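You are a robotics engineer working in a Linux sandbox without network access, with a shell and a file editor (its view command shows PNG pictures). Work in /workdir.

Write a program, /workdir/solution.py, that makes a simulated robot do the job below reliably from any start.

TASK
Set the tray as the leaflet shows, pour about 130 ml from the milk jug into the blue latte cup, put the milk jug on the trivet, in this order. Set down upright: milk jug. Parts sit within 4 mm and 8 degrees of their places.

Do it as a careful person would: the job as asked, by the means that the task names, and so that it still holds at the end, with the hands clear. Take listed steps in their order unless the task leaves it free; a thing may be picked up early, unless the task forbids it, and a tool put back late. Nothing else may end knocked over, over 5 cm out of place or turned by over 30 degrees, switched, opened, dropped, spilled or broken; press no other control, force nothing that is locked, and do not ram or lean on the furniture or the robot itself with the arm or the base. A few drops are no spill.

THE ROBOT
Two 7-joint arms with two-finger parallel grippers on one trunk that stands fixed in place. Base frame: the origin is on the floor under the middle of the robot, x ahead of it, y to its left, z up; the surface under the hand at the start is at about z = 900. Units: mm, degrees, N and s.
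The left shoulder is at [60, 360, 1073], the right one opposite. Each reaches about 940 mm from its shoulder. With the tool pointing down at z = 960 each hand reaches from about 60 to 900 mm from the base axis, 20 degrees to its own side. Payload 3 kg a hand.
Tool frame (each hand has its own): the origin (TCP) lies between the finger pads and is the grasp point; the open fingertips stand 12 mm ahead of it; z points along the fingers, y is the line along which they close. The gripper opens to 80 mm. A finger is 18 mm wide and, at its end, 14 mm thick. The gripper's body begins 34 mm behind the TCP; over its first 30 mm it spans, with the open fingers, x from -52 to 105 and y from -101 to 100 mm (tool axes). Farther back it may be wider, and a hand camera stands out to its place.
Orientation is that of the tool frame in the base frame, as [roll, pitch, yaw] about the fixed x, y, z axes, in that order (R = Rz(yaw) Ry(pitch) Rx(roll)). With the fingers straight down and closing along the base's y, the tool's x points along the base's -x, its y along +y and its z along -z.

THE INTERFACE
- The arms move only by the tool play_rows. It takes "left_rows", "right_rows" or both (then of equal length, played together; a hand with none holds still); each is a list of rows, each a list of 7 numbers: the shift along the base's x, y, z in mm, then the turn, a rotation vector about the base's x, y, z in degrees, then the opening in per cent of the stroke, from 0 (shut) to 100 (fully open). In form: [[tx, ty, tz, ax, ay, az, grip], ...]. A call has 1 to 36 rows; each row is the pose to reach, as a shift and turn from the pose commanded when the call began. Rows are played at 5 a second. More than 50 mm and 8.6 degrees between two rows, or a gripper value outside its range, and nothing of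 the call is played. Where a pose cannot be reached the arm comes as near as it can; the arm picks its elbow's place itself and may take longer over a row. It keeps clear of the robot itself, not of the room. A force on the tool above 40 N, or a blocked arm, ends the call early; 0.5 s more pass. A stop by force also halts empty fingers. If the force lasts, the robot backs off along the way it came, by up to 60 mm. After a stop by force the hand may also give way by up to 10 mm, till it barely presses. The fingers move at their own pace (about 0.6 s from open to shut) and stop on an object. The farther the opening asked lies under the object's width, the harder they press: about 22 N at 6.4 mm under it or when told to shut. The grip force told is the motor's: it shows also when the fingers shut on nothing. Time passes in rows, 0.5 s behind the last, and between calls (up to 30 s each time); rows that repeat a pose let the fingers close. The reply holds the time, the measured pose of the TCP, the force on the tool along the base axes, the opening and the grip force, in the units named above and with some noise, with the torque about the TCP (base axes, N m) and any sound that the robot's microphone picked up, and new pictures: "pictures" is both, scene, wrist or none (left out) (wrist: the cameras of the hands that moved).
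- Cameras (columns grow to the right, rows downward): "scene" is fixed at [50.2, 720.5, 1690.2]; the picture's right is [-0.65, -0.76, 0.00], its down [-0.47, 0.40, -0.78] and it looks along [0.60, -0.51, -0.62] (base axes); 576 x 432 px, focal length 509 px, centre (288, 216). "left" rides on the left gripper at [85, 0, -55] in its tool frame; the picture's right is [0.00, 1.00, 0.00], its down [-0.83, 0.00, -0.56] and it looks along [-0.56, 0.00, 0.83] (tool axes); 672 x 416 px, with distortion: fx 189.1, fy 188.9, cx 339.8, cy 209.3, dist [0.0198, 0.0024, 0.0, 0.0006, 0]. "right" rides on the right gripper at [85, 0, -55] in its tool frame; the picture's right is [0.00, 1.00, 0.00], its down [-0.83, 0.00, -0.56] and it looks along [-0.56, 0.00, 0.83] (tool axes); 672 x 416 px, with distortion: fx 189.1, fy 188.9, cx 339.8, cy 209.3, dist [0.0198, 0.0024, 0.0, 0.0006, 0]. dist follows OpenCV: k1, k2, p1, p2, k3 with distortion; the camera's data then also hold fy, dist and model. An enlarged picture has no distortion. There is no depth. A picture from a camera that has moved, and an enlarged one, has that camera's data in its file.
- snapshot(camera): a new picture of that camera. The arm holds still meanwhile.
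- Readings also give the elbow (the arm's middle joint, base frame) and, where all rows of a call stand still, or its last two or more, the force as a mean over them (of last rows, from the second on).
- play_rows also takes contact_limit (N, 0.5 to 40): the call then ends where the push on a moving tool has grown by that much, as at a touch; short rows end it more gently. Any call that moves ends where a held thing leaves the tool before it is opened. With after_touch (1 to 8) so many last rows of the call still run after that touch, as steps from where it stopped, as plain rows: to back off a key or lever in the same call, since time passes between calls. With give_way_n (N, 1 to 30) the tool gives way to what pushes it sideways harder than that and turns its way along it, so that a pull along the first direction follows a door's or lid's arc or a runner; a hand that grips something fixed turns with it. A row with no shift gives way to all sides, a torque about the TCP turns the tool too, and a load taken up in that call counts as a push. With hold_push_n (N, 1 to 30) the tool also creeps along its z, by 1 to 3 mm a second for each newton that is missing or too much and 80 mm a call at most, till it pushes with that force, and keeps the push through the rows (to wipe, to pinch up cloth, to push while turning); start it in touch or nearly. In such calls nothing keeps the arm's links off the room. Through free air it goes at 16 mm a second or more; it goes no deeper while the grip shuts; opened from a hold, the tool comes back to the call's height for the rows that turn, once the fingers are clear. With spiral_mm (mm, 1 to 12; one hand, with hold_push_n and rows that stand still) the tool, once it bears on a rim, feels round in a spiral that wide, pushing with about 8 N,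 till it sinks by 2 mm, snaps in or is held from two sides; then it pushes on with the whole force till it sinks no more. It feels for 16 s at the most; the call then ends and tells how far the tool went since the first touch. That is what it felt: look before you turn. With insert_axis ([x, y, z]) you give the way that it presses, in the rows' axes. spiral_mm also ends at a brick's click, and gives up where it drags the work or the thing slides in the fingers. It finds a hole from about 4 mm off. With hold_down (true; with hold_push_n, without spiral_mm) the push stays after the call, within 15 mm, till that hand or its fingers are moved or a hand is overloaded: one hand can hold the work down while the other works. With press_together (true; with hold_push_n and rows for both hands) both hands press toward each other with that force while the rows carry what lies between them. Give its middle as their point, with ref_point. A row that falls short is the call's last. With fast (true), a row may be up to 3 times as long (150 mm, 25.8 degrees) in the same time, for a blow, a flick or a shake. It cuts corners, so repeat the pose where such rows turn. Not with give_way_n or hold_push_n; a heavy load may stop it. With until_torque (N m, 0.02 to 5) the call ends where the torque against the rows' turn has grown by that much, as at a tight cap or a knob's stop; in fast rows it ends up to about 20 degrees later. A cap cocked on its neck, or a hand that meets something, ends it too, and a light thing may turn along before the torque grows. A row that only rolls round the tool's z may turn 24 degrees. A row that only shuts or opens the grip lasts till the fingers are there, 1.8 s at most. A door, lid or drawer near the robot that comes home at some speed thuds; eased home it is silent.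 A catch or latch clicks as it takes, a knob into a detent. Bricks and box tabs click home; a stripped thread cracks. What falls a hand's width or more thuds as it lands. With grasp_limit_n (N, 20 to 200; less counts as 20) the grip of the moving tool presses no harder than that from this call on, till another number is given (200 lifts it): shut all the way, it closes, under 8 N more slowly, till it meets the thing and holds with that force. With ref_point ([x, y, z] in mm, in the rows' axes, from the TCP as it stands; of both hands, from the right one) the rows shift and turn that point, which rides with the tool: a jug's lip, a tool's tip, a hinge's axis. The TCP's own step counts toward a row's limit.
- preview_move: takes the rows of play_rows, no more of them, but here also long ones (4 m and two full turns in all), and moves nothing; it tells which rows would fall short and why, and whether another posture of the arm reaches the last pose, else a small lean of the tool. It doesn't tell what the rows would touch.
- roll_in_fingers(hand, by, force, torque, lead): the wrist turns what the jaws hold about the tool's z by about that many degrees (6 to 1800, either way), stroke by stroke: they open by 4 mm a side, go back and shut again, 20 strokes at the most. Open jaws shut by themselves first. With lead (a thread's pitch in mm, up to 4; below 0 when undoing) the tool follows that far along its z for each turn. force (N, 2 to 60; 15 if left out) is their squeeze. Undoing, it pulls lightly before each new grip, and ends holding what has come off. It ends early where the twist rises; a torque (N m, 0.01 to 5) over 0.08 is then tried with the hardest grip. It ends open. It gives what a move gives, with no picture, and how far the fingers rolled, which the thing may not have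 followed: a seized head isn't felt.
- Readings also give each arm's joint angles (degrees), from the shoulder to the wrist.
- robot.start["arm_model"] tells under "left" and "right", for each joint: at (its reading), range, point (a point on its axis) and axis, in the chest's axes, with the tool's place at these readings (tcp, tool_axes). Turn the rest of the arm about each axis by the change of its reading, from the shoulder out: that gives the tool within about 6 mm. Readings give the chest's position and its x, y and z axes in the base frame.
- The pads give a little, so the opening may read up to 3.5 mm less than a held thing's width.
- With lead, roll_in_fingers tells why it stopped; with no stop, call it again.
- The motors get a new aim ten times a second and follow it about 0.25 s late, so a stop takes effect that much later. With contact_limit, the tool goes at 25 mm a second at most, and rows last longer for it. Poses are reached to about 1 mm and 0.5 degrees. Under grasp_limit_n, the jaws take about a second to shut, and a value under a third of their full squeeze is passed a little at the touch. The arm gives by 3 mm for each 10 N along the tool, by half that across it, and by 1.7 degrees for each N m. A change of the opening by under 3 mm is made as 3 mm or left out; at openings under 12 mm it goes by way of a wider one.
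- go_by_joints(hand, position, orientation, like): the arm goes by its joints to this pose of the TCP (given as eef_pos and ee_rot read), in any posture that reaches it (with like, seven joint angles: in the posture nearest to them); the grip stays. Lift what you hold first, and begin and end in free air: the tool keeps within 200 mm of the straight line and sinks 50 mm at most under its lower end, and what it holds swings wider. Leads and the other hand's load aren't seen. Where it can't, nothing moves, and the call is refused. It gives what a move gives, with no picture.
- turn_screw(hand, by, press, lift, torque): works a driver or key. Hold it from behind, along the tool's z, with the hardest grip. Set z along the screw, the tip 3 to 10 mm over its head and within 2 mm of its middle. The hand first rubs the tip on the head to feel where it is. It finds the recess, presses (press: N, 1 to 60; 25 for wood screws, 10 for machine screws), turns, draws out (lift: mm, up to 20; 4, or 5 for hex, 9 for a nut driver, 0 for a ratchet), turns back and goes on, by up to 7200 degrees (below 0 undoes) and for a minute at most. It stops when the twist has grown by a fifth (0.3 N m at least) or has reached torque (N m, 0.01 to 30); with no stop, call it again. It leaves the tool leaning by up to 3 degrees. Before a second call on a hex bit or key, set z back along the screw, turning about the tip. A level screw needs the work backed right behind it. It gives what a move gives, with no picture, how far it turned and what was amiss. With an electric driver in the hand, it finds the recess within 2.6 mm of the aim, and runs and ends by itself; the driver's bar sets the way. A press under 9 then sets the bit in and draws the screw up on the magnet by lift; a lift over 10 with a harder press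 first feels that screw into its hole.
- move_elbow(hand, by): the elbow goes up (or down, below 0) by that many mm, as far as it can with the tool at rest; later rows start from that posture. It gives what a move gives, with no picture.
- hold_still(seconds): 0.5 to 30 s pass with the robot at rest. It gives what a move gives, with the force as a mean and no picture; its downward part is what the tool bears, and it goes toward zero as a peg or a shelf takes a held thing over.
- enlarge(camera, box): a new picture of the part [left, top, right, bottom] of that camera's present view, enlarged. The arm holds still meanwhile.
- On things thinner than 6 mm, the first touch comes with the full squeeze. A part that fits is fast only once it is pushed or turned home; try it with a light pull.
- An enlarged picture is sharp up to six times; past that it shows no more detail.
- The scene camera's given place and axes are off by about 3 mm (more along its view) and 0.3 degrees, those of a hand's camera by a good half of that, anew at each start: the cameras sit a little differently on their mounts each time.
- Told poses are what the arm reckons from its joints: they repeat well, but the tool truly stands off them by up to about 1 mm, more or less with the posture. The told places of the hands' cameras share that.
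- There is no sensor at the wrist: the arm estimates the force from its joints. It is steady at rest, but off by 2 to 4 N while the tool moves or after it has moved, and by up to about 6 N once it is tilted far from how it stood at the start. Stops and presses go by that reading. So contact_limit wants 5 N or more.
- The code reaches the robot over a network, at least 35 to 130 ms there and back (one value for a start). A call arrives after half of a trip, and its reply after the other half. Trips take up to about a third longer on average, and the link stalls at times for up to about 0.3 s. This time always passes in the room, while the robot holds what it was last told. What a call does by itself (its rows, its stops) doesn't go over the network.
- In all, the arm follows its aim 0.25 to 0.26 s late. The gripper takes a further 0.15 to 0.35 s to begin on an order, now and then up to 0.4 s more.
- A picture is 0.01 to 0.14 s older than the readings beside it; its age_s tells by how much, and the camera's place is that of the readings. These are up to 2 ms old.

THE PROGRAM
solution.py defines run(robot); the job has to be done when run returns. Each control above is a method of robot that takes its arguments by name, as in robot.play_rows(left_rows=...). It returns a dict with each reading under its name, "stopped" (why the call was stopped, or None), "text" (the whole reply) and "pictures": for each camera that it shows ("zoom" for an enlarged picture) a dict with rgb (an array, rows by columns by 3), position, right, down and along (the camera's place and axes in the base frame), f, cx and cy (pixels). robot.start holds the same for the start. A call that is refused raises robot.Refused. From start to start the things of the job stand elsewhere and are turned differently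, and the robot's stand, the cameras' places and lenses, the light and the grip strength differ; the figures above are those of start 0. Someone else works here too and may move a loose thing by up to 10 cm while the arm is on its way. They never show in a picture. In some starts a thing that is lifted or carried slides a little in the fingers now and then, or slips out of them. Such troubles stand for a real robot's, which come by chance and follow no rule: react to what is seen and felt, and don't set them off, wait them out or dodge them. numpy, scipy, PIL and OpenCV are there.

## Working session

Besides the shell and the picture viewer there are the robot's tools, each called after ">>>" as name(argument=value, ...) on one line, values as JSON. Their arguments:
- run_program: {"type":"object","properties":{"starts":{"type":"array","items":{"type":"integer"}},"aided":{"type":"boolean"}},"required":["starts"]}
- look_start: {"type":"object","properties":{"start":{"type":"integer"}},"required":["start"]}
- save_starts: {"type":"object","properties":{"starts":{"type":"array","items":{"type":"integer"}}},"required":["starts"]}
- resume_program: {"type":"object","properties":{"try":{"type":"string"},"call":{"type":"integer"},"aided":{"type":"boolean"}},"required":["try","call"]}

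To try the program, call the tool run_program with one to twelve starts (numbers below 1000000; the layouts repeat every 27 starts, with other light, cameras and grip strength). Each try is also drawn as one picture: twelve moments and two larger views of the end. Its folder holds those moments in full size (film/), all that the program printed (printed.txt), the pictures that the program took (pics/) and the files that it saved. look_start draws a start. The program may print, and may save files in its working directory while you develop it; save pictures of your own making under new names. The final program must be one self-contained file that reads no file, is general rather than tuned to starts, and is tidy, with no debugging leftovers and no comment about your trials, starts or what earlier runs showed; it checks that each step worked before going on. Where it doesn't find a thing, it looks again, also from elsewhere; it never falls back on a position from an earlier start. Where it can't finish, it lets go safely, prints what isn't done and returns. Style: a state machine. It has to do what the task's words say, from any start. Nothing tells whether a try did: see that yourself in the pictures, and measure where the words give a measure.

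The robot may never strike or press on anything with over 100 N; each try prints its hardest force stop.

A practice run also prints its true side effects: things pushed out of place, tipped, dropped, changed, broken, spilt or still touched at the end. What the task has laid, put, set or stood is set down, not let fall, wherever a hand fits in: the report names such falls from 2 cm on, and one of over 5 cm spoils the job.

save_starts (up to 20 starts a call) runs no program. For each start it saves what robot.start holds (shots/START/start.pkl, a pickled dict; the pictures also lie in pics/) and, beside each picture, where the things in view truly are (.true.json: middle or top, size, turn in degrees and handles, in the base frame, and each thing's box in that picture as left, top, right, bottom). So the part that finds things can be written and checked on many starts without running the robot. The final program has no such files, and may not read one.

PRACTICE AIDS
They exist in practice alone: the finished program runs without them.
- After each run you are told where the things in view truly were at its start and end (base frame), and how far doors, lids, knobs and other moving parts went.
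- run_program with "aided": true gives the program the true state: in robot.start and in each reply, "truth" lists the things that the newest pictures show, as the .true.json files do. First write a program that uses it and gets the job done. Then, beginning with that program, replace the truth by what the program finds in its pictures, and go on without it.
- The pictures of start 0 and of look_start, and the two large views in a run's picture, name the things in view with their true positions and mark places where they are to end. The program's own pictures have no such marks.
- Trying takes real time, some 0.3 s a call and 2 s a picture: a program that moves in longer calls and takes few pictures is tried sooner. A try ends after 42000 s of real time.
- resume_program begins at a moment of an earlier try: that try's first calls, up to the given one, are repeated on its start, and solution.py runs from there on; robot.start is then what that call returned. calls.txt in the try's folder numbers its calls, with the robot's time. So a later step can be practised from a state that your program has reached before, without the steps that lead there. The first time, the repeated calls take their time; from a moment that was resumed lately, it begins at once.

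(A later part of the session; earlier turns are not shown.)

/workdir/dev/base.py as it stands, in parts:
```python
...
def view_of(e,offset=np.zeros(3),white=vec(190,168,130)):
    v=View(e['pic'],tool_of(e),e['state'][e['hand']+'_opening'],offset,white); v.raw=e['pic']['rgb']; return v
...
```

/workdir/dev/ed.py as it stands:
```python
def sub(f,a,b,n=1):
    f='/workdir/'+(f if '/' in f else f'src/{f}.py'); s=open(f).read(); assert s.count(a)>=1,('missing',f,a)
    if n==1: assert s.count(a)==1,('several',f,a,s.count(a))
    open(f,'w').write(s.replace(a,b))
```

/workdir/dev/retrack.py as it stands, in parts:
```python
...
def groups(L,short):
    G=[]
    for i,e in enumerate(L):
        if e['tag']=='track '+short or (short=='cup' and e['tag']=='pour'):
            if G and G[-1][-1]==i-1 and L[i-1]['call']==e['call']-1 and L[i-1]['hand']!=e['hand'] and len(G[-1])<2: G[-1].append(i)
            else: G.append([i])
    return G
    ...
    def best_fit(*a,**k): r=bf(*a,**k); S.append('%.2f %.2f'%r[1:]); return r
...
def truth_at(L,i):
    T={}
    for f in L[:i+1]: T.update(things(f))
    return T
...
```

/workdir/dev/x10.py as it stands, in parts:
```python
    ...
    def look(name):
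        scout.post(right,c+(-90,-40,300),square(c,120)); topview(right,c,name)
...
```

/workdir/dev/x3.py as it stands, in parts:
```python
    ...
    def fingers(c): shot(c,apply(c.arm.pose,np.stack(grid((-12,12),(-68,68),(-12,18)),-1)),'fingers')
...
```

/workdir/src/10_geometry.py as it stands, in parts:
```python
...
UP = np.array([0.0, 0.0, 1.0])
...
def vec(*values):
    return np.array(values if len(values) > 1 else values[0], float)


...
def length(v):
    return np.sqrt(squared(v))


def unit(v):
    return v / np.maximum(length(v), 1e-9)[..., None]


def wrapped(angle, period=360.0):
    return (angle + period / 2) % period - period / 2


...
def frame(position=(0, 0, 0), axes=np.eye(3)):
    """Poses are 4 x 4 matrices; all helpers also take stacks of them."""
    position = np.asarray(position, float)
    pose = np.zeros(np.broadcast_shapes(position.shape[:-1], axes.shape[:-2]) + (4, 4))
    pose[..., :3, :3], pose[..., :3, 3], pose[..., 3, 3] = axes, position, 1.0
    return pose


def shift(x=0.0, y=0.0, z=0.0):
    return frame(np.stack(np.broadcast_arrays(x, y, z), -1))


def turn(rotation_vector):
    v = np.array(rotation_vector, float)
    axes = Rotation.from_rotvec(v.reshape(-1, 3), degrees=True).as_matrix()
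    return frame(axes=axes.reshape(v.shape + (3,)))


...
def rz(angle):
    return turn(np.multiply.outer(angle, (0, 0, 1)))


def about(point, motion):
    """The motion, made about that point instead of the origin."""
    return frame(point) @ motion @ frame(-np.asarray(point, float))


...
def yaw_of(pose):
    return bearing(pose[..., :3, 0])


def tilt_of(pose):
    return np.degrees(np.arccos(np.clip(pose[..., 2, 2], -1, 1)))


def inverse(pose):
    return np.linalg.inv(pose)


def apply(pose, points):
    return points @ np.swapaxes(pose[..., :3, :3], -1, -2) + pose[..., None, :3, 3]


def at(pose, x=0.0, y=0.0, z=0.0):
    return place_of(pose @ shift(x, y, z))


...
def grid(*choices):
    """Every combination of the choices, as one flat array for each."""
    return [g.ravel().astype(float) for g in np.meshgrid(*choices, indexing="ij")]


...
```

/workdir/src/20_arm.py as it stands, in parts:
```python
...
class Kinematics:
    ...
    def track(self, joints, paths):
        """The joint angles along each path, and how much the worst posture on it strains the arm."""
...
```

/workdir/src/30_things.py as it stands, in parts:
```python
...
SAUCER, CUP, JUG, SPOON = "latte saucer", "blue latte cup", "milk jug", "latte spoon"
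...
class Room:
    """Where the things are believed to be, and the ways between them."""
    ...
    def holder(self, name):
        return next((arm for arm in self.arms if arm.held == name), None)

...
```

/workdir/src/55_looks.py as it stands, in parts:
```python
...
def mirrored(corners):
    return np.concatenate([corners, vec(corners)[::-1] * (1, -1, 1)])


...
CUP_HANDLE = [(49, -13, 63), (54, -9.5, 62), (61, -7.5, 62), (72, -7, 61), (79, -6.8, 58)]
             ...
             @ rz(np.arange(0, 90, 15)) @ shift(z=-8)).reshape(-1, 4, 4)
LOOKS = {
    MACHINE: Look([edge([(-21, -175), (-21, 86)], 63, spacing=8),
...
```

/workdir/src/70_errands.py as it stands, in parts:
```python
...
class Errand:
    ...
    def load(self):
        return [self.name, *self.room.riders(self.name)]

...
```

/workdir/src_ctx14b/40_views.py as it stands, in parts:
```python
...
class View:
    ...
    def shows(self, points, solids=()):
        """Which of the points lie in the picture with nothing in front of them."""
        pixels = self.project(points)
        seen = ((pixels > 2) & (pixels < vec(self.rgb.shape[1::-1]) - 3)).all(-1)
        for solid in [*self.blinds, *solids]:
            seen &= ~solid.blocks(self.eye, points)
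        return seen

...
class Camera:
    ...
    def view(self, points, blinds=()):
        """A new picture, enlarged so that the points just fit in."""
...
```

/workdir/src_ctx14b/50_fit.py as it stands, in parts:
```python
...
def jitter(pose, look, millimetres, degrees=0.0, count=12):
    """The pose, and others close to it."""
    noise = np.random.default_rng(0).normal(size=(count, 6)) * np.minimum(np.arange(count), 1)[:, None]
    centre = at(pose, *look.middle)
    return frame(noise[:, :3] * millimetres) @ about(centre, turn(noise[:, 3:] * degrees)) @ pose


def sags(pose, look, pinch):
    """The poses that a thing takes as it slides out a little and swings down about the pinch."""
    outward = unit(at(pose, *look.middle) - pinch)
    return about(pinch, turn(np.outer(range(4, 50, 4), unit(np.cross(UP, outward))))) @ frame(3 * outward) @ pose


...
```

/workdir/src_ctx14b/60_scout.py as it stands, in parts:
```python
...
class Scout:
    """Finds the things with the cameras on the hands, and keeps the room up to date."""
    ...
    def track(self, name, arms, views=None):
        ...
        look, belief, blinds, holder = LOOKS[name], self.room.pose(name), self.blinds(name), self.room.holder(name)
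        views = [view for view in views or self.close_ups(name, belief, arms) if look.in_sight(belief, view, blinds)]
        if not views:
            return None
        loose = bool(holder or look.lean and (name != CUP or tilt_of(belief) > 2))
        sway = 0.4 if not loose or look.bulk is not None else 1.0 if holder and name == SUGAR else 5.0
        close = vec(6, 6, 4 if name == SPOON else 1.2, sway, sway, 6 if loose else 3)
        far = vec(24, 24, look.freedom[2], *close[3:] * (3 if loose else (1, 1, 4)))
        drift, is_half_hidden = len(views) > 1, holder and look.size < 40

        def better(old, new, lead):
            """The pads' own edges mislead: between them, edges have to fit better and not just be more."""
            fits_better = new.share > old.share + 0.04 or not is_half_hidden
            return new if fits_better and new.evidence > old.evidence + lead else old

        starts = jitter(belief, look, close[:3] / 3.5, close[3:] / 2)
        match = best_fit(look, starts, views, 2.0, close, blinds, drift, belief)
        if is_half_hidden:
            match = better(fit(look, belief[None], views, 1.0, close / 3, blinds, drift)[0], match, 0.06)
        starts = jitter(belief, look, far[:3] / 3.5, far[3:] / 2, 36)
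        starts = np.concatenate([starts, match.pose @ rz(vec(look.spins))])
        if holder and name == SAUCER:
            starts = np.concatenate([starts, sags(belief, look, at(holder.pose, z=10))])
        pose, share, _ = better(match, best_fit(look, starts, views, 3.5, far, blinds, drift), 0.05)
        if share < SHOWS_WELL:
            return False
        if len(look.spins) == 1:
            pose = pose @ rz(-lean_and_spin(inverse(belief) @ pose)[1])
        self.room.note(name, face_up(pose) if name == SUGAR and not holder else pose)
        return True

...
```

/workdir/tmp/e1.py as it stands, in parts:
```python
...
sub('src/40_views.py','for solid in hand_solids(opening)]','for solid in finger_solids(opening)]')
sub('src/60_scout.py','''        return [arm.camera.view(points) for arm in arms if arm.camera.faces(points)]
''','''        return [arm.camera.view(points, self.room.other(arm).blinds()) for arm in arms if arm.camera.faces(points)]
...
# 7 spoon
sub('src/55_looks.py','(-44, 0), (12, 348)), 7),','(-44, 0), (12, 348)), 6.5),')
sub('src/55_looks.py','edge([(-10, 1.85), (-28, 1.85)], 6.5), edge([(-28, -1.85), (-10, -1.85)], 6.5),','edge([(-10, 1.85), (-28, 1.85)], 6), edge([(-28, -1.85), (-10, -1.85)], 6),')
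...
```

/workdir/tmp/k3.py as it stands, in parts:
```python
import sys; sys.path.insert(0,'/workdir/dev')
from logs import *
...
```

View /workdir/tmp/a.png

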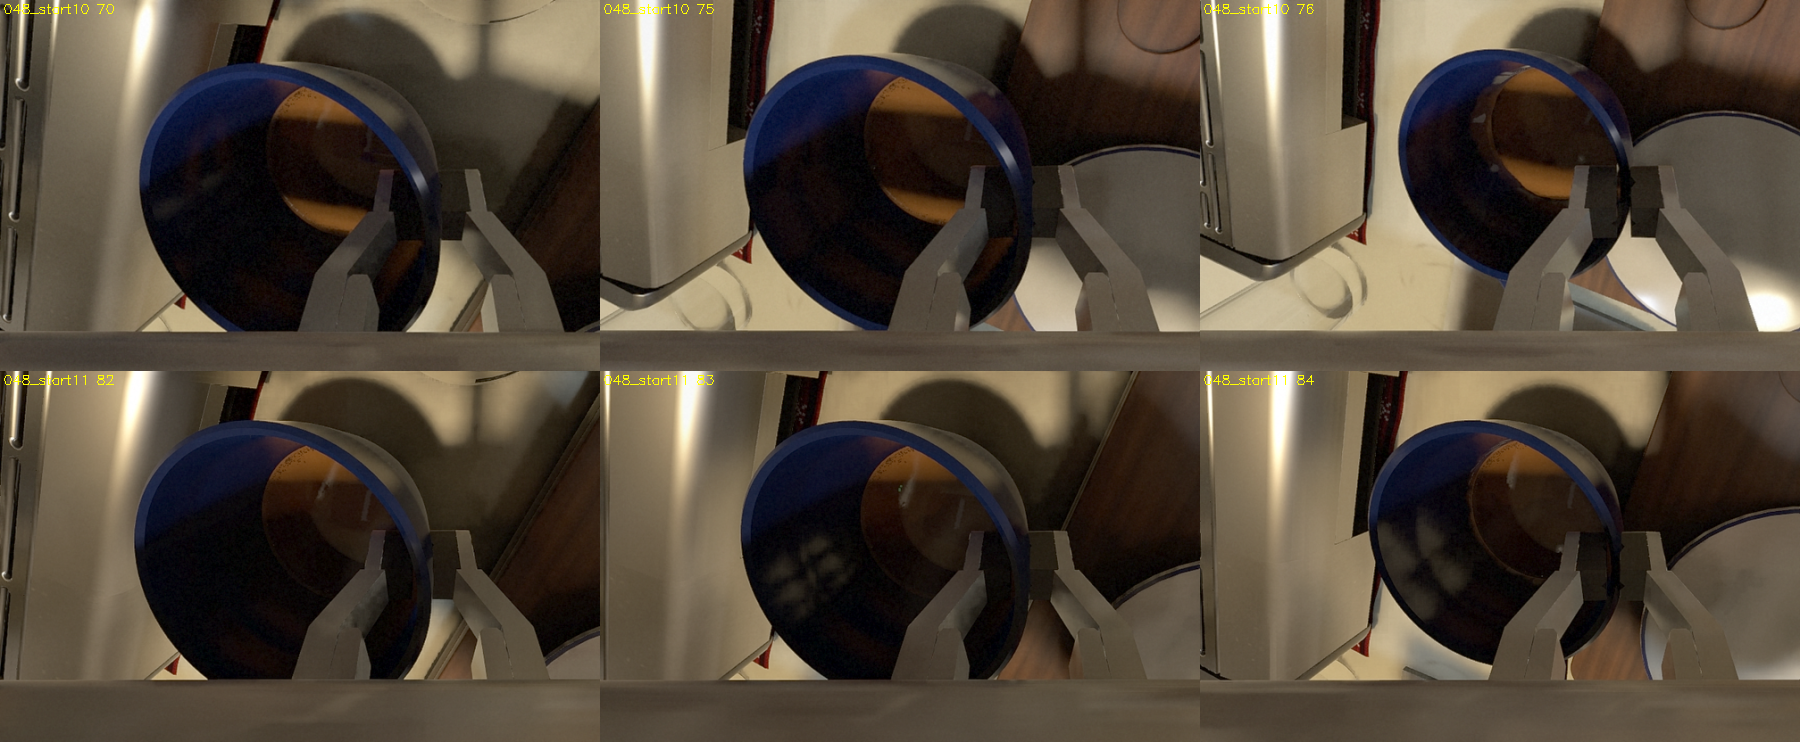

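```bash
cd /workdir && cat > dev/cl.sh <<'EOF'
# cl.sh RUN : the cup's part of a log, short
awk '/approach cup/{f=1} f' /workdir/runs/$1/dev.txt | grep -v "track tray\|track saucer\|recover cup\|search cup" | sed 's/  */ /g; s/^ *\([0-9]*\) [0-9.]* /\1 /; s/True \([0-9.]*\)\/[-0-9.]*\/\([0-9.]*\)\/[-0-9.]* /\1 \2 /; s/track cup //; s/the blue latte cup //; s/ rows \[.*\] k/ k/; s/ F \[.*//; s/ held o=/ o/' | cut -c1-110
EOF
for n in 4 26; do echo == $n; bash dev/cl.sh 048_start$n | head -64; done
```

```text
== 4
184 approach cup right o 24.3 q [ 26 31 38 100 -57 46 -11]
188 #100 r 0.62 0.63 moved 0.6 err [ 0.1 -0. 0.8] tilt 0.2/0 yaw -1.5 
190 #101 r 0.74 0.75 moved 0.3 err [-0.5 -0.1 0.9] tilt 0.2/0 yaw -0.1 
190 take cup right o 34.2 q [ 31 53 29 61 -64 65 -75]
195 #102 r 0.79 0.79 moved 1.0 err [-0. 0.1 1.1] tilt 0.5/0 yaw -1.0 o6.1
195 carry cup right o 6.1 q [ 31 59 27 55 -64 63 -77]
197 #103 r 0.80 0.85 moved 0.6 err [0.4 0.8 0.3] tilt 0.8/0 yaw -1.3 o6.1
198 LOOSENED at 150 k 2 z 5 o 5.3
199 #104 r 0.65 0.84 moved 4.9 err [-11.4 -19.5 0.2] tilt 1.0/1 yaw 79.3 o5.3
199 SETBACK has shifted in the fingers 
200 #105 r 0.84 0.83 moved 0.2 err [-11.4 -19.4 0.1] tilt 1.0/1 yaw 79.2 o5.3
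200 carry cup right o 5.3 q [ 31 55 30 63 -66 66 -69]
200 SETBACK there is no way to the place of 
201 #106 r 0.81 0.83 moved 0.1 err [-11.4 -19.4 0. ] tilt 1.0/1 yaw 79.2 o5.3
202 carry cup right o 5.3 q [ 31 55 30 63 -66 66 -69]
202 SETBACK there is no way to the place of 
203 #107 r 0.82 0.83 moved 0.0 err [-11.4 -19.4 0.1] tilt 1.0/1 yaw 79.1 o5.3
204 carry cup right o 5.3 q [ 31 55 30 63 -66 66 -69]
204 SETBACK there is no way to the place of 
205 #108 r 0.83 0.83 moved 0.1 err [-11.4 -19.3 0. ] tilt 1.0/1 yaw 79.1 o5.3
218 #112 spot cup True 0.64* | 0.70* err [-0.1 0.9 1.5] tilt 0.1/0 yaw -0.4 cpu 4.1
218 approach cup left o 80.2 q [-7 13 3 73 -1 94 -4]
222 #113 l 0.66 0.67 moved 1.2 err [-0.6 0.1 0.8] tilt 0.2/0 yaw -0.8 
224 #114 l 0.77 0.78 moved 0.3 err [-0.5 0.5 0.8] tilt 0.2/0 yaw -0.8 
224 take cup left o 33.8 q [ 0 12 12 122 28 30 95]
230 #115 l 0.71 0.73 moved 1.0 err [-0.8 0.3 0.3] tilt 0.5/0 yaw 0.9 o5.3
230 carry cup left o 5.3 q [ 2 19 12 119 29 25 94]
232 #116 l 0.74 0.74 moved 0.4 err [-1.4 0.4 0.4] tilt 0.5/0 yaw 0.1 o5.3
234 #117 l 0.71 0.73 moved 0.3 err [-1.3 -0.2 0.9] tilt 0.5/0 yaw 0.3 o5.3
235 LOOSENED at 135 k 1 z 16 o 4.9
236 #118 l 0.28 0.52 moved 8.4 err [-12.3 -0.2 14.6] tilt 2.9/6 yaw 0.1 o4.9
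236 SETBACK has shifted in the fingers 
237 #119 l 0.52 0.78 moved 20.5 err [-3.6 -0.4 0.4] tilt 5.9/6 yaw 10.0 o4.9
237 carry cup left o 4.9 q [ -1 8 16 130 36 27 82]
239 #120 l 0.50 0.79 moved 8.8 err [-7.8 -3.4 0.6] tilt 3.1/3 yaw 25.9 o4.9
239 SETBACK has shifted in the fingers 
240 #121 l 0.77 0.63 moved 0.1 err [-7.9 -3.3 0.5] tilt 3.1/3 yaw 25.9 o4.9
240 carry cup left o 4.9 q [ -2 4 15 132 35 32 81]
242 #122 l 0.78 0.75 moved 2.3 err [-8.5 -2.5 0.6] tilt 3.9/4 yaw 26.3 o4.9
244 #123 l 0.80 0.81 moved 0.3 err [-8. -2. 1.1] tilt 3.6/4 yaw 26.5 o4.9
245 TRUTH MOVED saucer [545.0, 255.0, 921.0] [548.0, 254.0, 931.0] yaw -108.0 -107.0 tilt 20
245 LOOSENED at 80 k 0 z 37 o 0.0
245 SETBACK is not in the fingers 
252 #127 spot cup True 0.72* | 0.75* err [0.4 1.2 1.8] tilt 4.4/5 yaw -0.5 cpu 3.7
252 approach cup left o 33.8 q [ -7 -11 0 102 0 88 -7]
256 #128 l 0.56 0.57 moved 1.4 err [1.1 0.2 1.7] tilt 4.2/5 yaw -4.5 
258 #129 l 0.63 0.62 moved 1.5 err [1.1 0.6 0.5] tilt 4.3/5 yaw -2.2 
258 take cup left o 33.8 q [ 3 5 18 122 -14 50 -12]
261 TRUTH MOVED cup [627.0, 239.0, 949.0] [628.0, 239.0, 952.0] yaw 94.0 92.0 tilt 3
262 TRUTH MOVED saucer [547.0, 253.0, 929.0] [545.0, 254.0, 926.0] yaw -107.0 -107.0 tilt 10
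263 #130 l 0.38 0.56 moved 3.6 err [ 2.2 -0.1 0.8] tilt 2.4/3 yaw -3.3 o5.7
263 carry cup left o 5.7 q [ 3 9 17 124 -17 44 -12]
264 TRUTH MOVED saucer [545.0, 254.0, 926.0] [547.0, 252.0, 930.0] yaw -107.0 -104.0 tilt 18
264 LOOSENED at 120 k 0 z 28 o 4.9
265 #131 l False 0.30/0.02/0.36/0.06 moved 0.0 err [ 1.6 -1.3 18.3] tilt 2.0/1 yaw -9.5 o4.9
266 LOOSENED at 60 k 1 z 38 o 4.6
267 #132 l 0.30 0.43 moved 8.2 err [ 12.2 -20.6 20.2] tilt 6.1/4 yaw -120.5 o4.6
267 SETBACK has shifted in the fingers 
268 #133 l 0.46 0.60 moved 21.5 err [20.5 -3.8 21.6] tilt 14.0/4 yaw -131.2 o4.6
268 carry cup left o 4.6 q [ 2 0 17 133 -13 42 -14]
269 TRUTH MOVED saucer [547.0, 252.0, 931.0] [543.0, 254.0, 922.0] yaw -105.0 -106.0 tilt 1
270 #134 l 0.58 0.64 moved 19.6 err [13.7 10.7 21.2] tilt 16.0/3 yaw -148.4 o4.6
270 SETBACK has shifted in the fingers 
271 #135 l 0.63 0.64 moved 2.6 err [12.8 8. 22.2] tilt 15.9/3 yaw -149.2 o4.6
== 26
98 approach cup left o 79.9 q [-10 -10 -6 99 -1 90 -16]
102 #63 l 0.70 0.70 moved 1.1 err [0.4 1. 0.5] tilt 0.2/0 yaw -1.1 
104 #64 l 0.73 0.74 moved 0.3 err [0.4 0.9 0.8] tilt 0.2/0 yaw -1.1 
104 take cup left o 34.0 q [ -2 19 8 110 29 37 86]
110 #65 l 0.70 0.70 moved 1.1 err [0.2 1. 0.8] tilt 0.6/1 yaw -1.8 o5.4
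110 carry cup left o 5.4 q [ -1 25 8 108 30 34 85]
112 #66 l 0.72 0.58 moved 0.2 err [0.3 0.9 1.2] tilt 0.3/1 yaw -1.1 o5.4
113 LOOSENED at 150 k 3 z 5 o 5.0
114 #67 l 0.61 0.71 moved 5.8 err [1.2 1.2 1.1] tilt 0.5/1 yaw -4.8 o5.0
114 SETBACK has shifted in the fingers 
115 #68 l 0.73 0.76 moved 0.1 err [1.3 1.3 1.1] tilt 0.5/1 yaw -4.9 o5.0
115 carry cup left o 5.0 q [ -4 19 10 116 32 34 77]
117 #69 l 0.70 0.71 moved 0.9 err [1.7 1.8 1.1] tilt 1.1/1 yaw -5.3 o5.0
119 #70 l 0.69 0.66 moved 2.6 err [1.5 1.1 0.9] tilt 2.6/3 yaw -4.9 o4.9
120 LOOSENED at 95 k 5 z 36 o 4.0
121 #71 l 0.26 0.45 moved 11.1 err [-13.2 -22.9 14.2] tilt 10.0/2 yaw 114.8 o4.0
121 SETBACK has shifted in the fingers 
122 #72 l 0.47 0.59 moved 19.2 err [ -5.2 -31.4 2.3] tilt 2.3/2 yaw 130.6 o4.0
122 carry cup left o 4.0 q [ -6 9 10 124 34 40 71]
124 #73 l 0.58 0.77 moved 0.7 err [ -5. -31.3 1.9] tilt 2.7/3 yaw 132.7 o4.0
126 #74 l 0.56 0.75 moved 0.5 err [ -4.8 -31.4 1.6] tilt 2.5/2 yaw 134.2 o4.0
128 #75 l 0.55 0.71 moved 0.5 err [ -3.6 -31.5 1.4] tilt 2.4/2 yaw 136.5 o4.0
128 SETBACK has shifted in the fingers 
129 #76 l 0.56 0.72 moved 0.2 err [ -3.3 -31.8 1.2] tilt 2.4/2 yaw 137.7 o4.0
129 carry cup left o 4.0 q [ -6 0 8 118 28 53 79]
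131 #77 l 0.51 0.67 moved 0.2 err [ 21.6 -11.5 -0. ] tilt 2.9/3 yaw -89.8 o4.0
131 SETBACK has shifted in the fingers 
132 #78 l 0.67 0.68 moved 0.3 err [ 21.4 -11.5 1. ] tilt 3.0/3 yaw -89.6 o4.0
140 TRUTH MOVED saucer [591.0, 310.0, 921.0] [592.0, 312.0, 924.0] yaw -95.0 -103.0 tilt 6
140 stopped: stopped in row 21 (left hand): the held thing left the tool; the commanded pose is now the measur
140 SETBACK the left arm was stopped: stopped in row 21 (left hand): the held thing left the tool; the command
147 #82 spot cup False 0.29! | 0.32! cpu 4.1
153 #86 spot cup False 0.40! 0.11! 0.05! 0.03! | 0.30! cpu 13.2
159 #90 spot cup False 0.45! 0.16! 0.10! | 0.29! cpu 11.1
173 #102 spot cup False 0.36! 0.35! 0.16! 0.11! | 0.11! 0.30! cpu 17.7
185 #112 spot cup True 0.54! 0.41! 0.33! 0.28! | 0.36! err [ 297.5 -476.1 2.2] tilt 39.8/47 yaw -92.0 cpu 34.0
189 SETBACK there is no way to take 
193 #114 spot cup False 0.22! 0.12! | cpu 7.0
197 #116 spot cup False 0.25! 0.15! | cpu 6.8
203 #120 spot cup False 0.26! 0.07! 0.00! 0.00! | 0.18! cpu 10.7
215 #130 spot cup False 0.28! 0.21! 0.19! 0.13! | 0.35! cpu 30.6
231 #144 spot cup True 0.46! 0.42! 0.39! 0.30! | 0.59* 0.37! 0.23! err [-1.2 0.5 1.8] tilt 46.0/47 yaw 0.3 cpu
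231 approach cup left o 34.0 q [ 26 8 3 83 -1 90 -60]
235 #145 l 0.53 0.57 moved 1.2 err [-0.5 0.4 1.3] tilt 46.6/47 yaw -1.1 
237 #146 l 0.57 0.57 moved 0.5 err [-0.7 0.1 1.3] tilt 46.4/47 yaw -2.3 
237 take cup left o 34.0 q [ 31 36 -14 72 -16 100 14]
242 #147 l 0.44 0.44 moved 1.2 err [-0.9 -0.6 1.1] tilt 45.8/46 yaw -4.6 o4.1
242 carry cup left o 4.1 q [ 30 33 -14 84 -18 92 13]
243 LOOSENED at 135 k 0 z 41 o 4.7
244 TRUTH MOVED saucer [592.0, 313.0, 925.0] [590.0, 316.0, 925.0] yaw -104.0 -108.0 tilt 8
244 LOOSENED at 80 k 0 z 43 o 4.3
245 #148 l 0.30 0.41 moved 19.6 err [ 3.3 9.7 14.6] tilt 39.9/40 yaw -1.6 o4.3
245 SETBACK has shifted in the fingers 
246 #149 l 0.46 0.46 moved 2.1 err [ 1.7 9.5 13.5] tilt 38.0/40 yaw 2.1 o4.3
246 carry cup left o 4.3 q [ 24 28 -8 90 -15 89 -19]
249 #150 l 0.44 0.44 moved 1.3 err [11.5 8.7 6.1] tilt 20.9/21 yaw 3.0 o4.3
252 #151 l 0.52 0.57 moved 3.7 err [15.4 -2.1 5.2] tilt 7.8/5 yaw 0.1 o3.8
252 SETBACK has shifted in the fingers 
253 #152 l 0.50 0.54 moved 1.2 err [14.7 -2.2 5. ] tilt 8.4/5 yaw -0.5 o3.8
253 carry cup left o 3.8 q [ 8 11 5 114 -9 68 -124]
255 #153 l 0.49 0.51 moved 0.6 err [10.9 -8.7 6.3] tilt 0.8/3 yaw -1.5 o3.8
262 stopped: stopped in row 2 (left hand): the force on the tool changed by as much as was asked; the commande
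265 #154 l 0.33 0.47 moved 14.0 err [-1.6 0.2 4.2] tilt 43.7/47 yaw 3.8 
265 approach cup left o 33.8 q [ 32 39 -13 68 -20 102 10]
```

```bash
cd /workdir && sed -n 40,279p src/50_fit.py
```

```text
class Look:
    """How a thing shows in pictures.

    It is fitted by its edges, or by the outline of a smooth bulk. It is first spotted by a round patch
    (x, z and radius) of some tint: ranges of lightness, redness and blueness, as logarithms against the counter.
    A thing too faint for that has its ways to lie listed, and is tried in each of them everywhere.
    Its lean (degrees) and its rise (mm) are how far it may be off level and off its expected height.
    """

    def __init__(self, edges=(), bulk=None, patch=(0, 0, 0), tint=None, spins=(0,), lean=0, rise=6, lies=None):
        self.edges = np.concatenate(edges) if edges else None
        self.bulk, self.tint, self.spins, self.lean, self.lies = bulk, tint, spins, lean, lies
        self.patch, self.radius = vec(patch[0], 0, patch[1]), patch[2]
        points = bulk if bulk is not None else self.edges[:, :3]
        self.middle = vec(0, 0, np.mean(points[:, 2]))
        self.size = length(points - self.middle).max()
        self.enough = 0.2 if self.size < 100 else 0.07
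        self.least_weight = 0.55 * self.edges[:, -1].sum() if edges else 0.0
        self.freedom = vec(100, 100, rise, lean / 2 + 0.3, lean / 2 + 0.3, 30)

    def seen_from(self, poses, eye):
        """For each pose the edge points, their directions and their weights (none where hidden), in the room."""
        eyes = (eye - place_of(poses))[:, None] @ poses[:, :3, :3]
        if self.bulk is not None:
            ray = unit(eyes - self.middle)
            first = unit(np.cross(ray, (0.6, 0.8, 0)))
            circle = oval(1.0)[:-1:4]
            outward = circle[:, :1] * first + circle[:, 1:] * np.cross(ray, first)
            points = self.bulk[np.argmax(outward @ self.bulk.T, -1)]
            along, weights = np.cross(ray, outward), np.ones(points.shape[:2])
        else:
            points, along, one, other, weights = np.split(self.edges, (3, 6, 9, 12), 1)
            rays = unit(eyes - points)
            facing = np.maximum((rays * one).sum(-1), (rays * other).sum(-1))
            weights = weights[:, 0] * np.clip(8 * facing, 0, 1)
        return apply(poses, points), along @ np.swapaxes(poses[:, :3, :3], 1, 2), weights

    def in_sight(self, pose, view, solids):
        """Whether a view would show enough of its edges."""
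        points, _, weights = self.seen_from(pose[None], view.eye)
        return (weights * view.shows(points, solids)).sum() > self.enough * weights.sum()

    def likeness(self, colours):
        """How well each colour goes with the tint, from 0 to 1."""
        red, green, blue = np.moveaxis(np.log(colours + 0.025), -1, 0)
        tints = np.stack([(red + green + blue) / 3, red - green, blue - green], -1)
        low, high = vec(self.tint).T
        return np.exp(-0.5 * length((tints - np.clip(tints, low, high)) / (0.25, 0.05, 0.07)) ** 2)

    def tinted(self, poses, views, solids=()):
        """For each pose, how much of the patch has the right tint."""
        spread = np.concatenate([oval(part * self.radius)[:-1:18] for part in (0.3, 0.55, 0.75)])
        points = apply(poses, self.patch + np.column_stack([spread, np.zeros(len(spread))]))
        seen = np.array([view.shows(points, solids) for view in views])
        alike = np.array([self.likeness(view.sample(view.project(points), 1.4)) for view in views])
        return (seen * alike).sum((0, 2)) / np.maximum(seen.sum((0, 2)), 4)


def summits(merit, width, count):
    """The rows and the columns of the highest peaks."""
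    peaks = np.argwhere((merit >= cv2.dilate(merit, np.ones((width, width)))) & (merit > 0.15 * merit.max() + 0.002))
    return tuple(peaks[np.argsort(-merit[tuple(peaks.T)])[:count]].T)


def spots(look, views, middle, half):
    """The likeliest places of a thing's patch on a level square: well tinted, with edges all round."""
    step = look.radius / 5
    line = step * np.arange(-int(half / step) - 7, int(half / step) + 8)
    points = middle + np.stack([*np.meshgrid(line, line), np.zeros((len(line),) * 2)], -1)
    total, seen = np.zeros((2, len(line), len(line)))
    for view in views:
        colours = view.sample(view.project(points), 0.4 * step * np.median(view.scale(points)))
        shown = view.shows(points).astype(np.float32)
        down, across = np.gradient(np.log(colours + 0.1), axis=(0, 1))
        ringed = 0.0
        for x, y in oval(1.0)[:-1:12]:
            change = length(x * across + y * down) ** 2
            clear = cv2.dilate(change / (change + 0.07 ** 2), np.ones((3, 3)))
            ringed += np.roll(clear, (-round(5 * y), -round(5 * x)), (0, 1)) / 12
        cover = cv2.blur(shown, (9, 9)) ** 2
        total += cover * ringed ** 2 * np.sqrt(cv2.blur(look.likeness(colours) * shown, (7, 7)) + 1e-6)
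        seen += cover
    return points[7:-7, 7:-7][summits(blurred(total / np.maximum(seen, 1), 1.0)[7:-7, 7:-7], 7, 8)]


def glance(look, poses, view, shifts=np.zeros((1, 2))):
    """How well the picture's grain follows the thing's edges, for each shift in pixels and each pose."""
    points, along, weights = [part[:, ::3] for part in look.seen_from(poses, view.eye)]
    pixels = view.project(points)
    x, y = np.moveaxis(unit(view.project(points + 0.1 * along) - pixels), -1, 0)
    doubled = np.stack([x * x - y * y, 2 * x * y], -1) * (weights / weights.sum(1, keepdims=True))[..., None]
    found = view.sample(np.float32(shifts[:, None, None]) + np.float32(pixels), view.scale(points).mean(), grain)
    return np.einsum("spek,pek->sp", found, np.float32(doubled))


def sweep(look, views, middle, half):
    """The likeliest poses of a faint thing within the square, which is gone through block by block."""
    block, found = np.stack(grid(range(-30, 30, 3), range(-30, 30, 3), (0,)), -1), []
    for x, y in zip(*grid(*[np.arange(-half, half + 30, 60)] * 2)):
        poses = shift(middle[0] + x, middle[1] + y) @ look.lies
        centre = at(poses, *look.middle).mean(0)
        total, seen = np.zeros((len(block), len(poses))), np.zeros((len(block), 1))
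        for view in views:
            shown = view.shows(centre + block)
            if shown.any():
                pixels = view.project(centre + block[shown])
                tinted = np.sqrt(look.likeness(view.sample(pixels, 3.0)))[:, None]
                total[shown] += tinted * glance(look, poses, view, pixels - view.project(centre))
                seen[shown] += 1
        merits = total / np.maximum(seen, 1.5)
        for i in np.ravel_multi_index(summits(merits.max(1).reshape(20, 20), 3, 4), (20, 20)):
            found.append((merits[i].max(), frame(block[i]) @ poses[np.argmax(merits[i])]))
    return [pose for _, pose in sorted(found, key=lambda pair: -pair[0])[:14]]


def nearest_edges(view, pixels, normals, reach):
    """How far along each normal the picture has an edge, and how sure that is; the reach is in pixels."""
    step = max(reach / 2, 0.7)
    stops = step * np.arange(-7, 8, dtype=np.float32)
    pixels, normals = pixels[..., None, :].astype(np.float32), normals[..., None, :].astype(np.float32)
    colours = view.sample(pixels + normals * stops[:, None], 0.7 * step)
    change = (colours[..., 2:, :] - colours[..., :-2, :]) / (colours.mean(-2, keepdims=True) + 0.1)
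    change = change + 1.5 * (change - change.mean(-1, keepdims=True))
    before, after = np.roll(change, 1, 1), np.roll(change, -1, 1)
    contrast = np.sqrt(squared((2 * change + before + after) / 4) / 3)
    clutter = np.minimum(squared(change - before), squared(change - after))[..., 1:-1] / 3
    left, middle, right = contrast[..., :-2], contrast[..., 1:-1], contrast[..., 2:]
    peaks = (middle >= left) & (middle > right)
    bend = np.maximum(4 * middle - 2 * left - 2 * right, 1e-6)
    offsets = stops[2:-2] + step * np.clip((right - left) / bend, -0.5, 0.5)
    clear = middle ** 2 / (middle ** 2 + 0.04 ** 2 + (0.3 * contrast.max(-1, keepdims=True)) ** 2 + 2 * clutter)
    votes = peaks * clear * np.exp(-0.5 * (offsets / reach) ** 2)
    sharp = votes ** 2
    return (sharp * offsets).sum(-1) / (sharp.sum(-1) + 1e-9), votes.max(-1)


def fit(look, starts, views, reach, doubt, solids=(), drift=1.0, anchor=None):
    """Moves each start pose till the thing's edges lie on those in the views. Returns the matches, the best first.

    The reach (mm) is how far off a start may be, the doubt how freely it may shift (mm) and turn (degrees) away from
    the anchor, or else from itself. Each view may drift a little, as the cameras are not quite where they are told.
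    """
    poses, count = np.array(starts), 6 + 3 * len(views)
    anchor = starts if anchor is None else anchor
    centres = at(poses, *look.middle)
    play = []
    for view in views:
        sideways = (0.3 + 0.002 * length(view.eye - centres.mean(0))) * view.scale(centres).mean()
        play += [sideways, sideways, 0.25 / look.size]
    stiffness = 1 / np.concatenate([doubt[:3], np.radians(doubt[3:]), drift * vec(play) + 1e-6]) ** 2
    drifts = np.zeros((len(poses), len(views), 3))
    for radius in np.concatenate([np.geomspace(reach, 0.5, int(3 * np.log2(reach / 0.5)) + 2), [0.5, 0.5]]):
        centres = at(poses, *look.middle)
        moved = np.concatenate([centres - at(anchor, *look.middle), np.radians(turn_between(anchor, poses)),
                                drifts.reshape(len(poses), -1)], 1)
        matrix, pull = np.tile(np.diag(stiffness), (len(poses), 1, 1)), -stiffness * moved
        borne, shown, whole = np.zeros((3, len(poses)))
        for i, view in enumerate(views):
            points, along, weights = look.seen_from(poses, view.eye)
            whole += np.maximum(weights.sum(1), look.least_weight)
            weights = weights * view.shows(points, solids)
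            pixels = view.project(points)
            normals = unit(view.project(points + 0.1 * along) - pixels)[..., ::-1] * (1, -1)
            spread = max(radius * np.median(view.scale(centres)), 1.2)
            outward = pixels - view.project(centres)[:, None]
            drifted = pixels + drifts[:, i, None, :2] + drifts[:, i, None, 2:] * outward
            offsets, sure = nearest_edges(view, drifted, normals, spread)
            deeper = -(normals * (pixels - view.middle)).sum(-1, keepdims=True) / view.focal
            slope = view.scale(points)[..., None] * np.concatenate([normals, deeper], -1) @ view.camera[:3, :3].T
            rates = np.zeros(points.shape[:2] + (count,))
            rates[..., :3], rates[..., 3:6] = slope, np.cross(points - centres[:, None], slope)
            rates[..., 6 + 3 * i:8 + 3 * i], rates[..., 8 + 3 * i] = normals, (normals * outward).sum(-1)
            trusted = rates * (weights * sure * 40 / weights.shape[1] / spread ** 2)[..., None]
            matrix += np.swapaxes(trusted, 1, 2) @ rates
            pull += (trusted * offsets[..., None]).sum(1)
            borne, shown = borne + (weights * sure).sum(1), shown + weights.sum(1)
        change = np.linalg.solve(matrix, pull[..., None])[..., 0]
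        poses = frame(change[:, :3]) @ about(centres, turn(np.degrees(change[:, 3:6]))) @ poses
        drifts += change[:, 6:].reshape(drifts.shape)
    shares = borne / np.maximum(shown, 1.75 * look.enough * whole + 1e-9)
    evidence = (borne - CHANCE * shown) / (whole + 1e-9)
    return [Match(poses[i], shares[i], evidence[i]) for i in np.argsort(-evidence)]


def jitter(pose, look, millimetres, degrees=0.0, count=12):
    """The pose, and others close to it."""
    noise = np.random.default_rng(0).normal(size=(count, 6)) * np.minimum(np.arange(count), 1)[:, None]
    centre = at(pose, *look.middle)
    return frame(noise[:, :3] * millimetres) @ about(centre, turn(noise[:, 3:] * degrees)) @ pose


def sags(pose, look, pinch):
    """The poses that a thing takes as it slides out a little and swings down about the pinch."""
    outward = unit(at(pose, *look.middle) - pinch)
    return about(pinch, turn(np.outer(range(4, 50, 4), unit(np.cross(UP, outward))))) @ frame(3 * outward) @ pose


def best_fit(look, starts, views, reach, doubt, solids=(), drift=1.0, anchor=None):
    """The best match from these starts, polished."""
    rough = fit(look, starts, views, reach, doubt, solids, drift, anchor)[0].pose
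    close = jitter(rough, look, np.minimum(doubt[:3] / 2, 1.3), np.minimum(doubt[3:] / 2, 1.5))
    return fit(look, close, views, 1.0, doubt, solids, drift, rough if anchor is None else anchor)[0]


def identify(look, starts, views, reach, solids):
    """The best fit of a thing that lies loose, and how much its edges and its tint speak for it."""
    pose, share, _ = best_fit(look, starts, views, reach, look.freedom, solids)
    if look.lies is not None and views:
        share *= np.clip(np.mean([glance(look, pose[None], view) for view in views]) / 0.27, 0, 1)
    return pose, share * min(1.0, 2.5 * look.tinted(pose[None], views, solids)[0])


def leanings(angle, count):
    """Turns by that angle about level axes all round."""
    return turn(place_of(rz(np.linspace(0, 360, count, endpoint=False)) @ shift(x=angle)))


def search(look, views, middle, half):
    """Poses that the thing may have within the square, each with how well it shows."""
    if look.lies is not None:
        guesses = [jitter(pose, look, 1.5, 8) for pose in sweep(look, views, middle, half)]
    else:
        leans = np.concatenate([[frame()], leanings(look.lean, 6)])[:7 if look.lean else 1]
        turns = (leans[:, None] @ rz(vec(look.spins))).reshape(-1, 4, 4) @ frame(-look.patch)
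        guesses = [frame(spot) @ turns for spot in spots(look, views, middle + look.patch * UP, half)]
    found = []
    for starts in guesses:
        showing = [view for view in views if view.shows(at(starts[0], *look.patch))]
        if showing:
            if look.lies is None:
                starts = fit(look, starts, showing, look.radius / 3, look.freedom)[0].pose @ rz(vec(look.spins))
            found.append(identify(look, starts, showing, look.radius / 10 + 1, ()))
    return found


def face_up(pose):
    """The pose of the sugar cube, taken from the face that it most nearly stands on."""
    turns = frame(axes=Rotation.create_group("O").as_matrix())
    poses = pose @ shift(z=8) @ turns @ shift(z=-8)
    return poses[np.argmin(tilt_of(poses) + 0.01 * length(turn_between(pose, poses)))]
```

```bash
cd /workdir/dev && python3 - <<'EOF'
import sys; sys.path.insert(0,'/workdir/dev')
from ed import sub
sub('50_fit','''def sags(pose, look, pinch):
    """The poses that a thing takes as it slides out a little and swings down about the pinch."""
    outward = unit(at(pose, *look.middle) - pinch)
    return about(pinch, turn(np.outer(range(4, 50, 4), unit(np.cross(UP, outward))))) @ frame(3 * outward) @ pose
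''','''def sags(pose, look, pinch, drops, angles):
    """The poses that a thing takes as it slides out a little, drops, and swings down about the pinch."""
    (drop, angle), outward = grid(drops, angles), unit(at(pose, *look.middle) - pinch)
    swing = about(pinch, turn(np.outer(angle, unit(np.cross(UP, outward)))))
    return swing @ shift(z=-drop) @ frame(3 * outward) @ pose
''')
sub('55_looks','''LOOKS = {''','''# How far the things that are held by their rims may drop (mm) and swing (degrees) in the fingers.
SAGS = {SAUCER: ((0,), range(4, 50, 4)), CUP: (range(0, 33, 4), (-6, 0, 6, 12))}
LOOKS = {''')
sub('60_scout','''        drift, is_half_hidden = len(views) > 1, holder and look.size < 40
''','''        drift, is_half_hidden = len(views) > 1, holder and look.size < 40
        spin_shows = len(look.spins) > 1 and (name != CUP or any(
            view.shows(apply(belief, mirrored(CUP_HANDLE)), blinds).mean() > 0.7 for view in views))
''')
sub('60_scout','''        starts = np.concatenate([starts, match.pose @ rz(vec(look.spins))])
        if holder and name == SAUCER:
            starts = np.concatenate([starts, sags(belief, look, at(holder.pose, z=10))])
''','''        if holder and name in SAGS:
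            starts = np.concatenate([starts, [match.pose], sags(belief, look, at(holder.pose, z=10), *SAGS[name])])
        else:
            starts = np.concatenate([starts, match.pose @ rz(vec(look.spins))])
''')
sub('60_scout','''        if len(look.spins) == 1:
''','''        if not spin_shows:
''')
EOF
cat retrack.py; sed -n 1,75p ../src/40_views.py
```

```text
# retrack.py RUN thing [true|belief|off]: replays track() on the logged close-ups
from b2 import *
import types
def groups(L,short):
    G=[]
    for i,e in enumerate(L):
        if e['tag']=='track '+short or (short=='cup' and e['tag']=='pour'):
            if G and G[-1][-1]==i-1 and L[i-1]['call']==e['call']-1 and L[i-1]['hand']!=e['hand'] and len(G[-1])<2: G[-1].append(i)
            else: G.append([i])
    return G
def retrack(L,g,n,belief):
    e=L[g[0]]; room=Room([types.SimpleNamespace(held=h,pose=np.eye(4),in_hand=e['beliefs'].get(h)) for h in e['held']]); room.poses=dict(e['beliefs']); room.poses[n]=belief
    if room.holder(n): room.holder(n).in_hand=belief
    global best_fit
    S=[]; bf=best_fit
    def best_fit(*a,**k): r=bf(*a,**k); S.append('%.2f %.2f'%r[1:]); return r
    try: r=Scout(room).track(n,None,[view_of(L[i]) for i in g])
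    finally: best_fit=bf
    return r,room.pose(n),S
def truth_at(L,i):
    T={}
    for f in L[:i+1]: T.update(things(f))
    return T
def err(n,P,t): return f"err {at(P,OFFX.get(n,0),0,SIZE_Z[n]/2)-vec(t['centre'])} tilt {tilt_of(P):.1f}/{t['tilt']:.0f} yaw {wrapped(yaw_of(P)-t['yaw'],90 if n==SUGAR else 360):.1f}"
if __name__=='__main__':
    L=load(sys.argv[1]); n=NAME[sys.argv[2]]; mode=sys.argv[3]; np.set_printoptions(precision=1)
    for g in groups(L,sys.argv[2])[:int(sys.argv[4]) if len(sys.argv)>4 else 99]:
        t=truth_at(L,g[-1])[n]; B=L[g[0]]['beliefs'][n]
        if mode=='yaw': B=B@rz(t['yaw']-yaw_of(B))
        r,P,S=retrack(L,g,n,B); print(g,''.join(L[i]['hand'][0] for i in g),r,S,err(n,P,t))
# ---------------------------------------------------------------- pictures

def camera_pose(picture):
    return frame(picture["position"], vec(picture["right"], picture["down"], picture["along"]).T)


def blurred(image, size):
    return cv2.GaussianBlur(image, (0, 0), size)


def grain(image, size):
    """Which way edges run, however faint, as the cosine and sine of twice their angle. Stripes cancel out."""
    down, across = np.gradient(size * np.log(blurred(image, max(0.55 * size, 0.7)) + 0.1), axis=(0, 1))
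    doubled = np.dstack([(down ** 2 - across ** 2).mean(-1), -2 * (down * across).mean(-1)])
    doubled /= length(doubled)[..., None] + 0.03 ** 2
    return blurred(doubled, size) - blurred(doubled, 4 * size)


class View:
    """An enlarged picture from a hand's camera."""

    def __init__(self, picture, tool, opening, offset, white, blinds=()):
        self.rgb, self.white = np.asarray(picture["rgb"]), np.float32(white)
        self.camera = frame(tool[:3, :3] @ offset) @ camera_pose(picture)
        self.eye = place_of(self.camera)
        self.focal, self.middle = picture["f"], vec(picture["cx"], picture["cy"]) - 0.5
        self.tool = tool
        self.blinds = [solid.placed(tool) for solid in finger_solids(opening)] + list(blinds)

    def project(self, points):
        local = (points - self.eye) @ self.camera[:3, :3]
        return self.middle + self.focal * local[..., :2] / np.maximum(local[..., 2:], 1)

    def scale(self, points):
        """Pixels to the millimetre at the points."""
        return self.focal / np.maximum((points - self.eye) @ self.camera[:3, 2], 1)

    def shows(self, points, solids=()):
        """Which of the points lie in the picture with nothing in front of them."""
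        pixels = self.project(points)
        seen = ((pixels > 2) & (pixels < vec(self.rgb.shape[1::-1]) - 3)).all(-1)
        for solid in [*self.blinds, *solids]:
            seen &= ~solid.blocks(self.eye, points)
        return seen

    @lru_cache(maxsize=16)
    def filtered(self, lens, size):
        return lens(np.float32(self.rgb) / self.white, size)

    def sample(self, pixels, size=1.0, lens=blurred):
        """The colours at the pixels, or what else a filter of that size makes of the picture."""
        size = 2 ** (round(2 * np.log2(max(size, 0.7))) / 2)
        count = pixels.size // 2
        where = np.resize(np.asarray(pixels, np.float32), (count // 1024 + 1, 1024, 2))
        found = cv2.remap(self.filtered(lens, size), where, None, cv2.INTER_LINEAR, borderMode=cv2.BORDER_REPLICATE)
        return found.reshape(-1, found.shape[-1])[:count].reshape(pixels.shape[:-1] + found.shape[-1:])


class Camera:
    """The camera on one hand."""

    def __init__(self, arm, picture):
        self.arm = arm
        self.mount = inverse(arm.pose) @ camera_pose(picture)
        self.focal, self.middle = picture["f"], vec(picture["cx"], picture["cy"])
        self.bulge = picture.get("dist", [0])[0]
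        self.size = vec(np.shape(picture["rgb"])[1::-1])
        self.offset, self.white = np.zeros(3), np.ones(3)

    def pixels(self, points):
        local = apply(inverse(self.arm.pose @ self.mount), points)
        slopes = local[:, :2] / np.maximum(local[:, 2:], 1)
        return self.middle + self.focal * slopes * (1 + self.bulge * length(slopes)[:, None] ** 2)

    def faces(self, points):
```

```bash
cd /workdir/dev && python3 - <<'EOF'
import sys; sys.path.insert(0,'/workdir/dev')
from ed import sub
sub('60_scout','''        starts = jitter(belief, look, far[:3] / 3.5, far[3:] / 2, 36)
        if holder and name in SAGS:
            starts = np.concatenate([starts, [match.pose], sags(belief, look, at(holder.pose, z=10), *SAGS[name])])
        else:
            starts = np.concatenate([starts, match.pose @ rz(vec(look.spins))])
        pose, share, _ = better(match, best_fit(look, starts, views, 3.5, far, blinds, drift), 0.05)
''','''        starts = [jitter(belief, look, far[:3] / 3.5, far[3:] / 2, 36), [match.pose]]
        if holder and name in SAGS:
            starts.append(sags(belief, look, at(holder.pose, z=10), *SAGS[name]))
        elif spin_shows:
            starts.append(match.pose @ rz(vec(look.spins)[1:]))
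        pose, share, _ = better(match, best_fit(look, np.concatenate(starts), views, 3.5, far, blinds, drift), 0.05)
''')
EOF
cat > /workdir/tmp/k4.py <<'EOF'
import sys; sys.path.insert(0,'/workdir/dev')
from retrack import *
import retrack as R
np.set_printoptions(precision=1)
def toolp(e,h):
    s=e['state']; return frame(s[h+'_eef_pos'],Rotation.from_euler('xyz',s[h+'_ee_rot'],degrees=True).as_matrix())
for run in sys.argv[1:]:
    L=load(run); ih=None; out=[]; n=0
    for g in groups(L,'cup'):
        e=L[g[0]]; t=truth_at(L,g[-1])[CUP]
        if e['tag']=='pour': continue
        arms=[types.SimpleNamespace(held=h,pose=toolp(e,s),in_hand=None) for h,s in zip(e['held'],('left','right'))]
        for a in arms:
            if a.held: a.in_hand=inverse(a.pose)@e['beliefs'][a.held]
        room=Room(arms); room.poses=dict(e['beliefs']); h=room.holder(CUP)
        if h and ih is not None: h.in_hand=ih
        V=[view_of(L[i]) for i in g]; vis=[v.shows(apply(room.pose(CUP),mirrored(CUP_HANDLE))).mean().round(1) for v in V]
        r=Scout(room).track(CUP,None,V); ih=h.in_hand if h else None; P=room.pose(CUP); n+=1
        d=length(at(P,17.5,0,32.5)-vec(t['centre'])); dy=wrapped(yaw_of(P)-t['yaw'])
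        if not r or d>3 or abs(dy)>4: out.append(f"#{g[-1]}{'h' if h else ''} {'' if r else r} v{max(vis)} e{d:.0f} t{tilt_of(P):.0f}/{t['tilt']:.0f} y{dy:.0f};")
    print(run,n,'looks',*out,flush=True)
EOF
cd /workdir; export OMP_NUM_THREADS=1 OPENBLAS_NUM_THREADS=1; (python3 tmp/k4.py 048_start10 048_start11 > tmp/o1 2>&1 & python3 tmp/k4.py 048_start4 048_start26 > tmp/o2 2>&1; wait); cat tmp/o1 tmp/o2
```

```text
048_start10 19 looks #76h  v0.0 e2 t1/0 y-9; #77h  v0.3 e2 t1/0 y-9; #78h  v0.3 e4 t11/11 y-12; #79h  v0.2 e3 t11/11 y-12; #80h  v0.1 e3 t11/11 y-12; #81h  v0.1 e3 t12/11 y-12; #82h  v0.1 e4 t12/11 y-12; #83h  v0.1 e4 t12/11 y-12; #84h  v0.1 e4 t12/11 y-12; #85h  v0.2 e4 t12/11 y-12;
048_start11 40 looks #70h  v0.0 e2 t1/1 y-6; #71h  v0.0 e2 t1/1 y-6; #72h  v0.0 e2 t1/1 y-6; #73h  v0.0 e2 t1/1 y-6; #74h  v0.0 e2 t0/1 y-6; #75h  v0.0 e1 t0/0 y-6; #76h  v0.0 e1 t0/1 y-6; #77h  v0.0 e2 t1/1 y-6; #78h  v0.0 e1 t0/1 y-6; #79h  v0.0 e2 t1/1 y-6; #80  v0.0 e2 t0/0 y6; #81  v0.0 e3 t0/0 y5; #82h  v0.0 e1 t1/1 y4; #83h  v0.0 e4 t1/2 y2; #84h  v0.0 e2 t3/3 y-5; #85h  v0.0 e2 t3/3 y-5; #86h  v0.0 e1 t3/4 y-5; #87h  v0.0 e1 t3/4 y-5; #88h  v0.0 e2 t3/3 y-5; #95h  v1.0 e2 t4/5 y7; #97h  v1.0 e8 t1/1 y-3; #98h  v1.0 e5 t1/1 y-2; #104 False v1.0 e64 t1/47 y22; #105 False v1.0 e64 t1/47 y22; #192 False v0.0 e724 t19/47 y-103; #279  v1.0 e731 t24/47 y-100; #280  v1.0 e745 t27/47 y162; #323  v1.0 e730 t24/47 y-100; #356 False v1.0 e619 t34/47 y17;
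048_start4 34 looks #104h  v0.1 e2 t1/1 y-8; #105h  v0.2 e2 t1/1 y-8; #106h  v0.2 e2 t1/1 y-8; #107h  v0.2 e2 t1/1 y-8; #108h  v0.2 e2 t1/1 y-8; #128  v1.0 e2 t4/5 y-5; #170 False v1.0 e577 t35/47 y-124;
048_start26 45 looks #67h  v0.0 e2 t1/1 y-4; #68h  v0.0 e2 t0/1 y-4; #69h  v0.0 e3 t1/1 y-5; #70h  v0.0 e2 t3/3 y-4; #71h  v0.0 e2 t2/2 y-6; #72h  v0.1 e2 t2/2 y-6; #73h  v0.1 e2 t3/3 y-6; #74h  v0.0 e2 t2/2 y-6; #75h  v0.0 e2 t2/2 y-6; #76h  v0.0 e2 t2/2 y-6; #77h  v0.1 e2 t3/3 y-6; #78h  v0.1 e2 t3/3 y-6; #147h  v1.0 e2 t46/46 y-5; #148h  v1.0 e4 t40/40 y0; #149h  v1.0 e4 t40/40 y0; #154  v1.0 e4 t44/47 y4; #155  v1.0 e4 t46/47 y14; #157h  v1.0 e8 t22/20 y-1; #158h  v1.0 e6 t2/5 y-18; #160 False v1.0 e25 t46/0 y-29; #171h  v0.5 e3 t5/5 y1;
```

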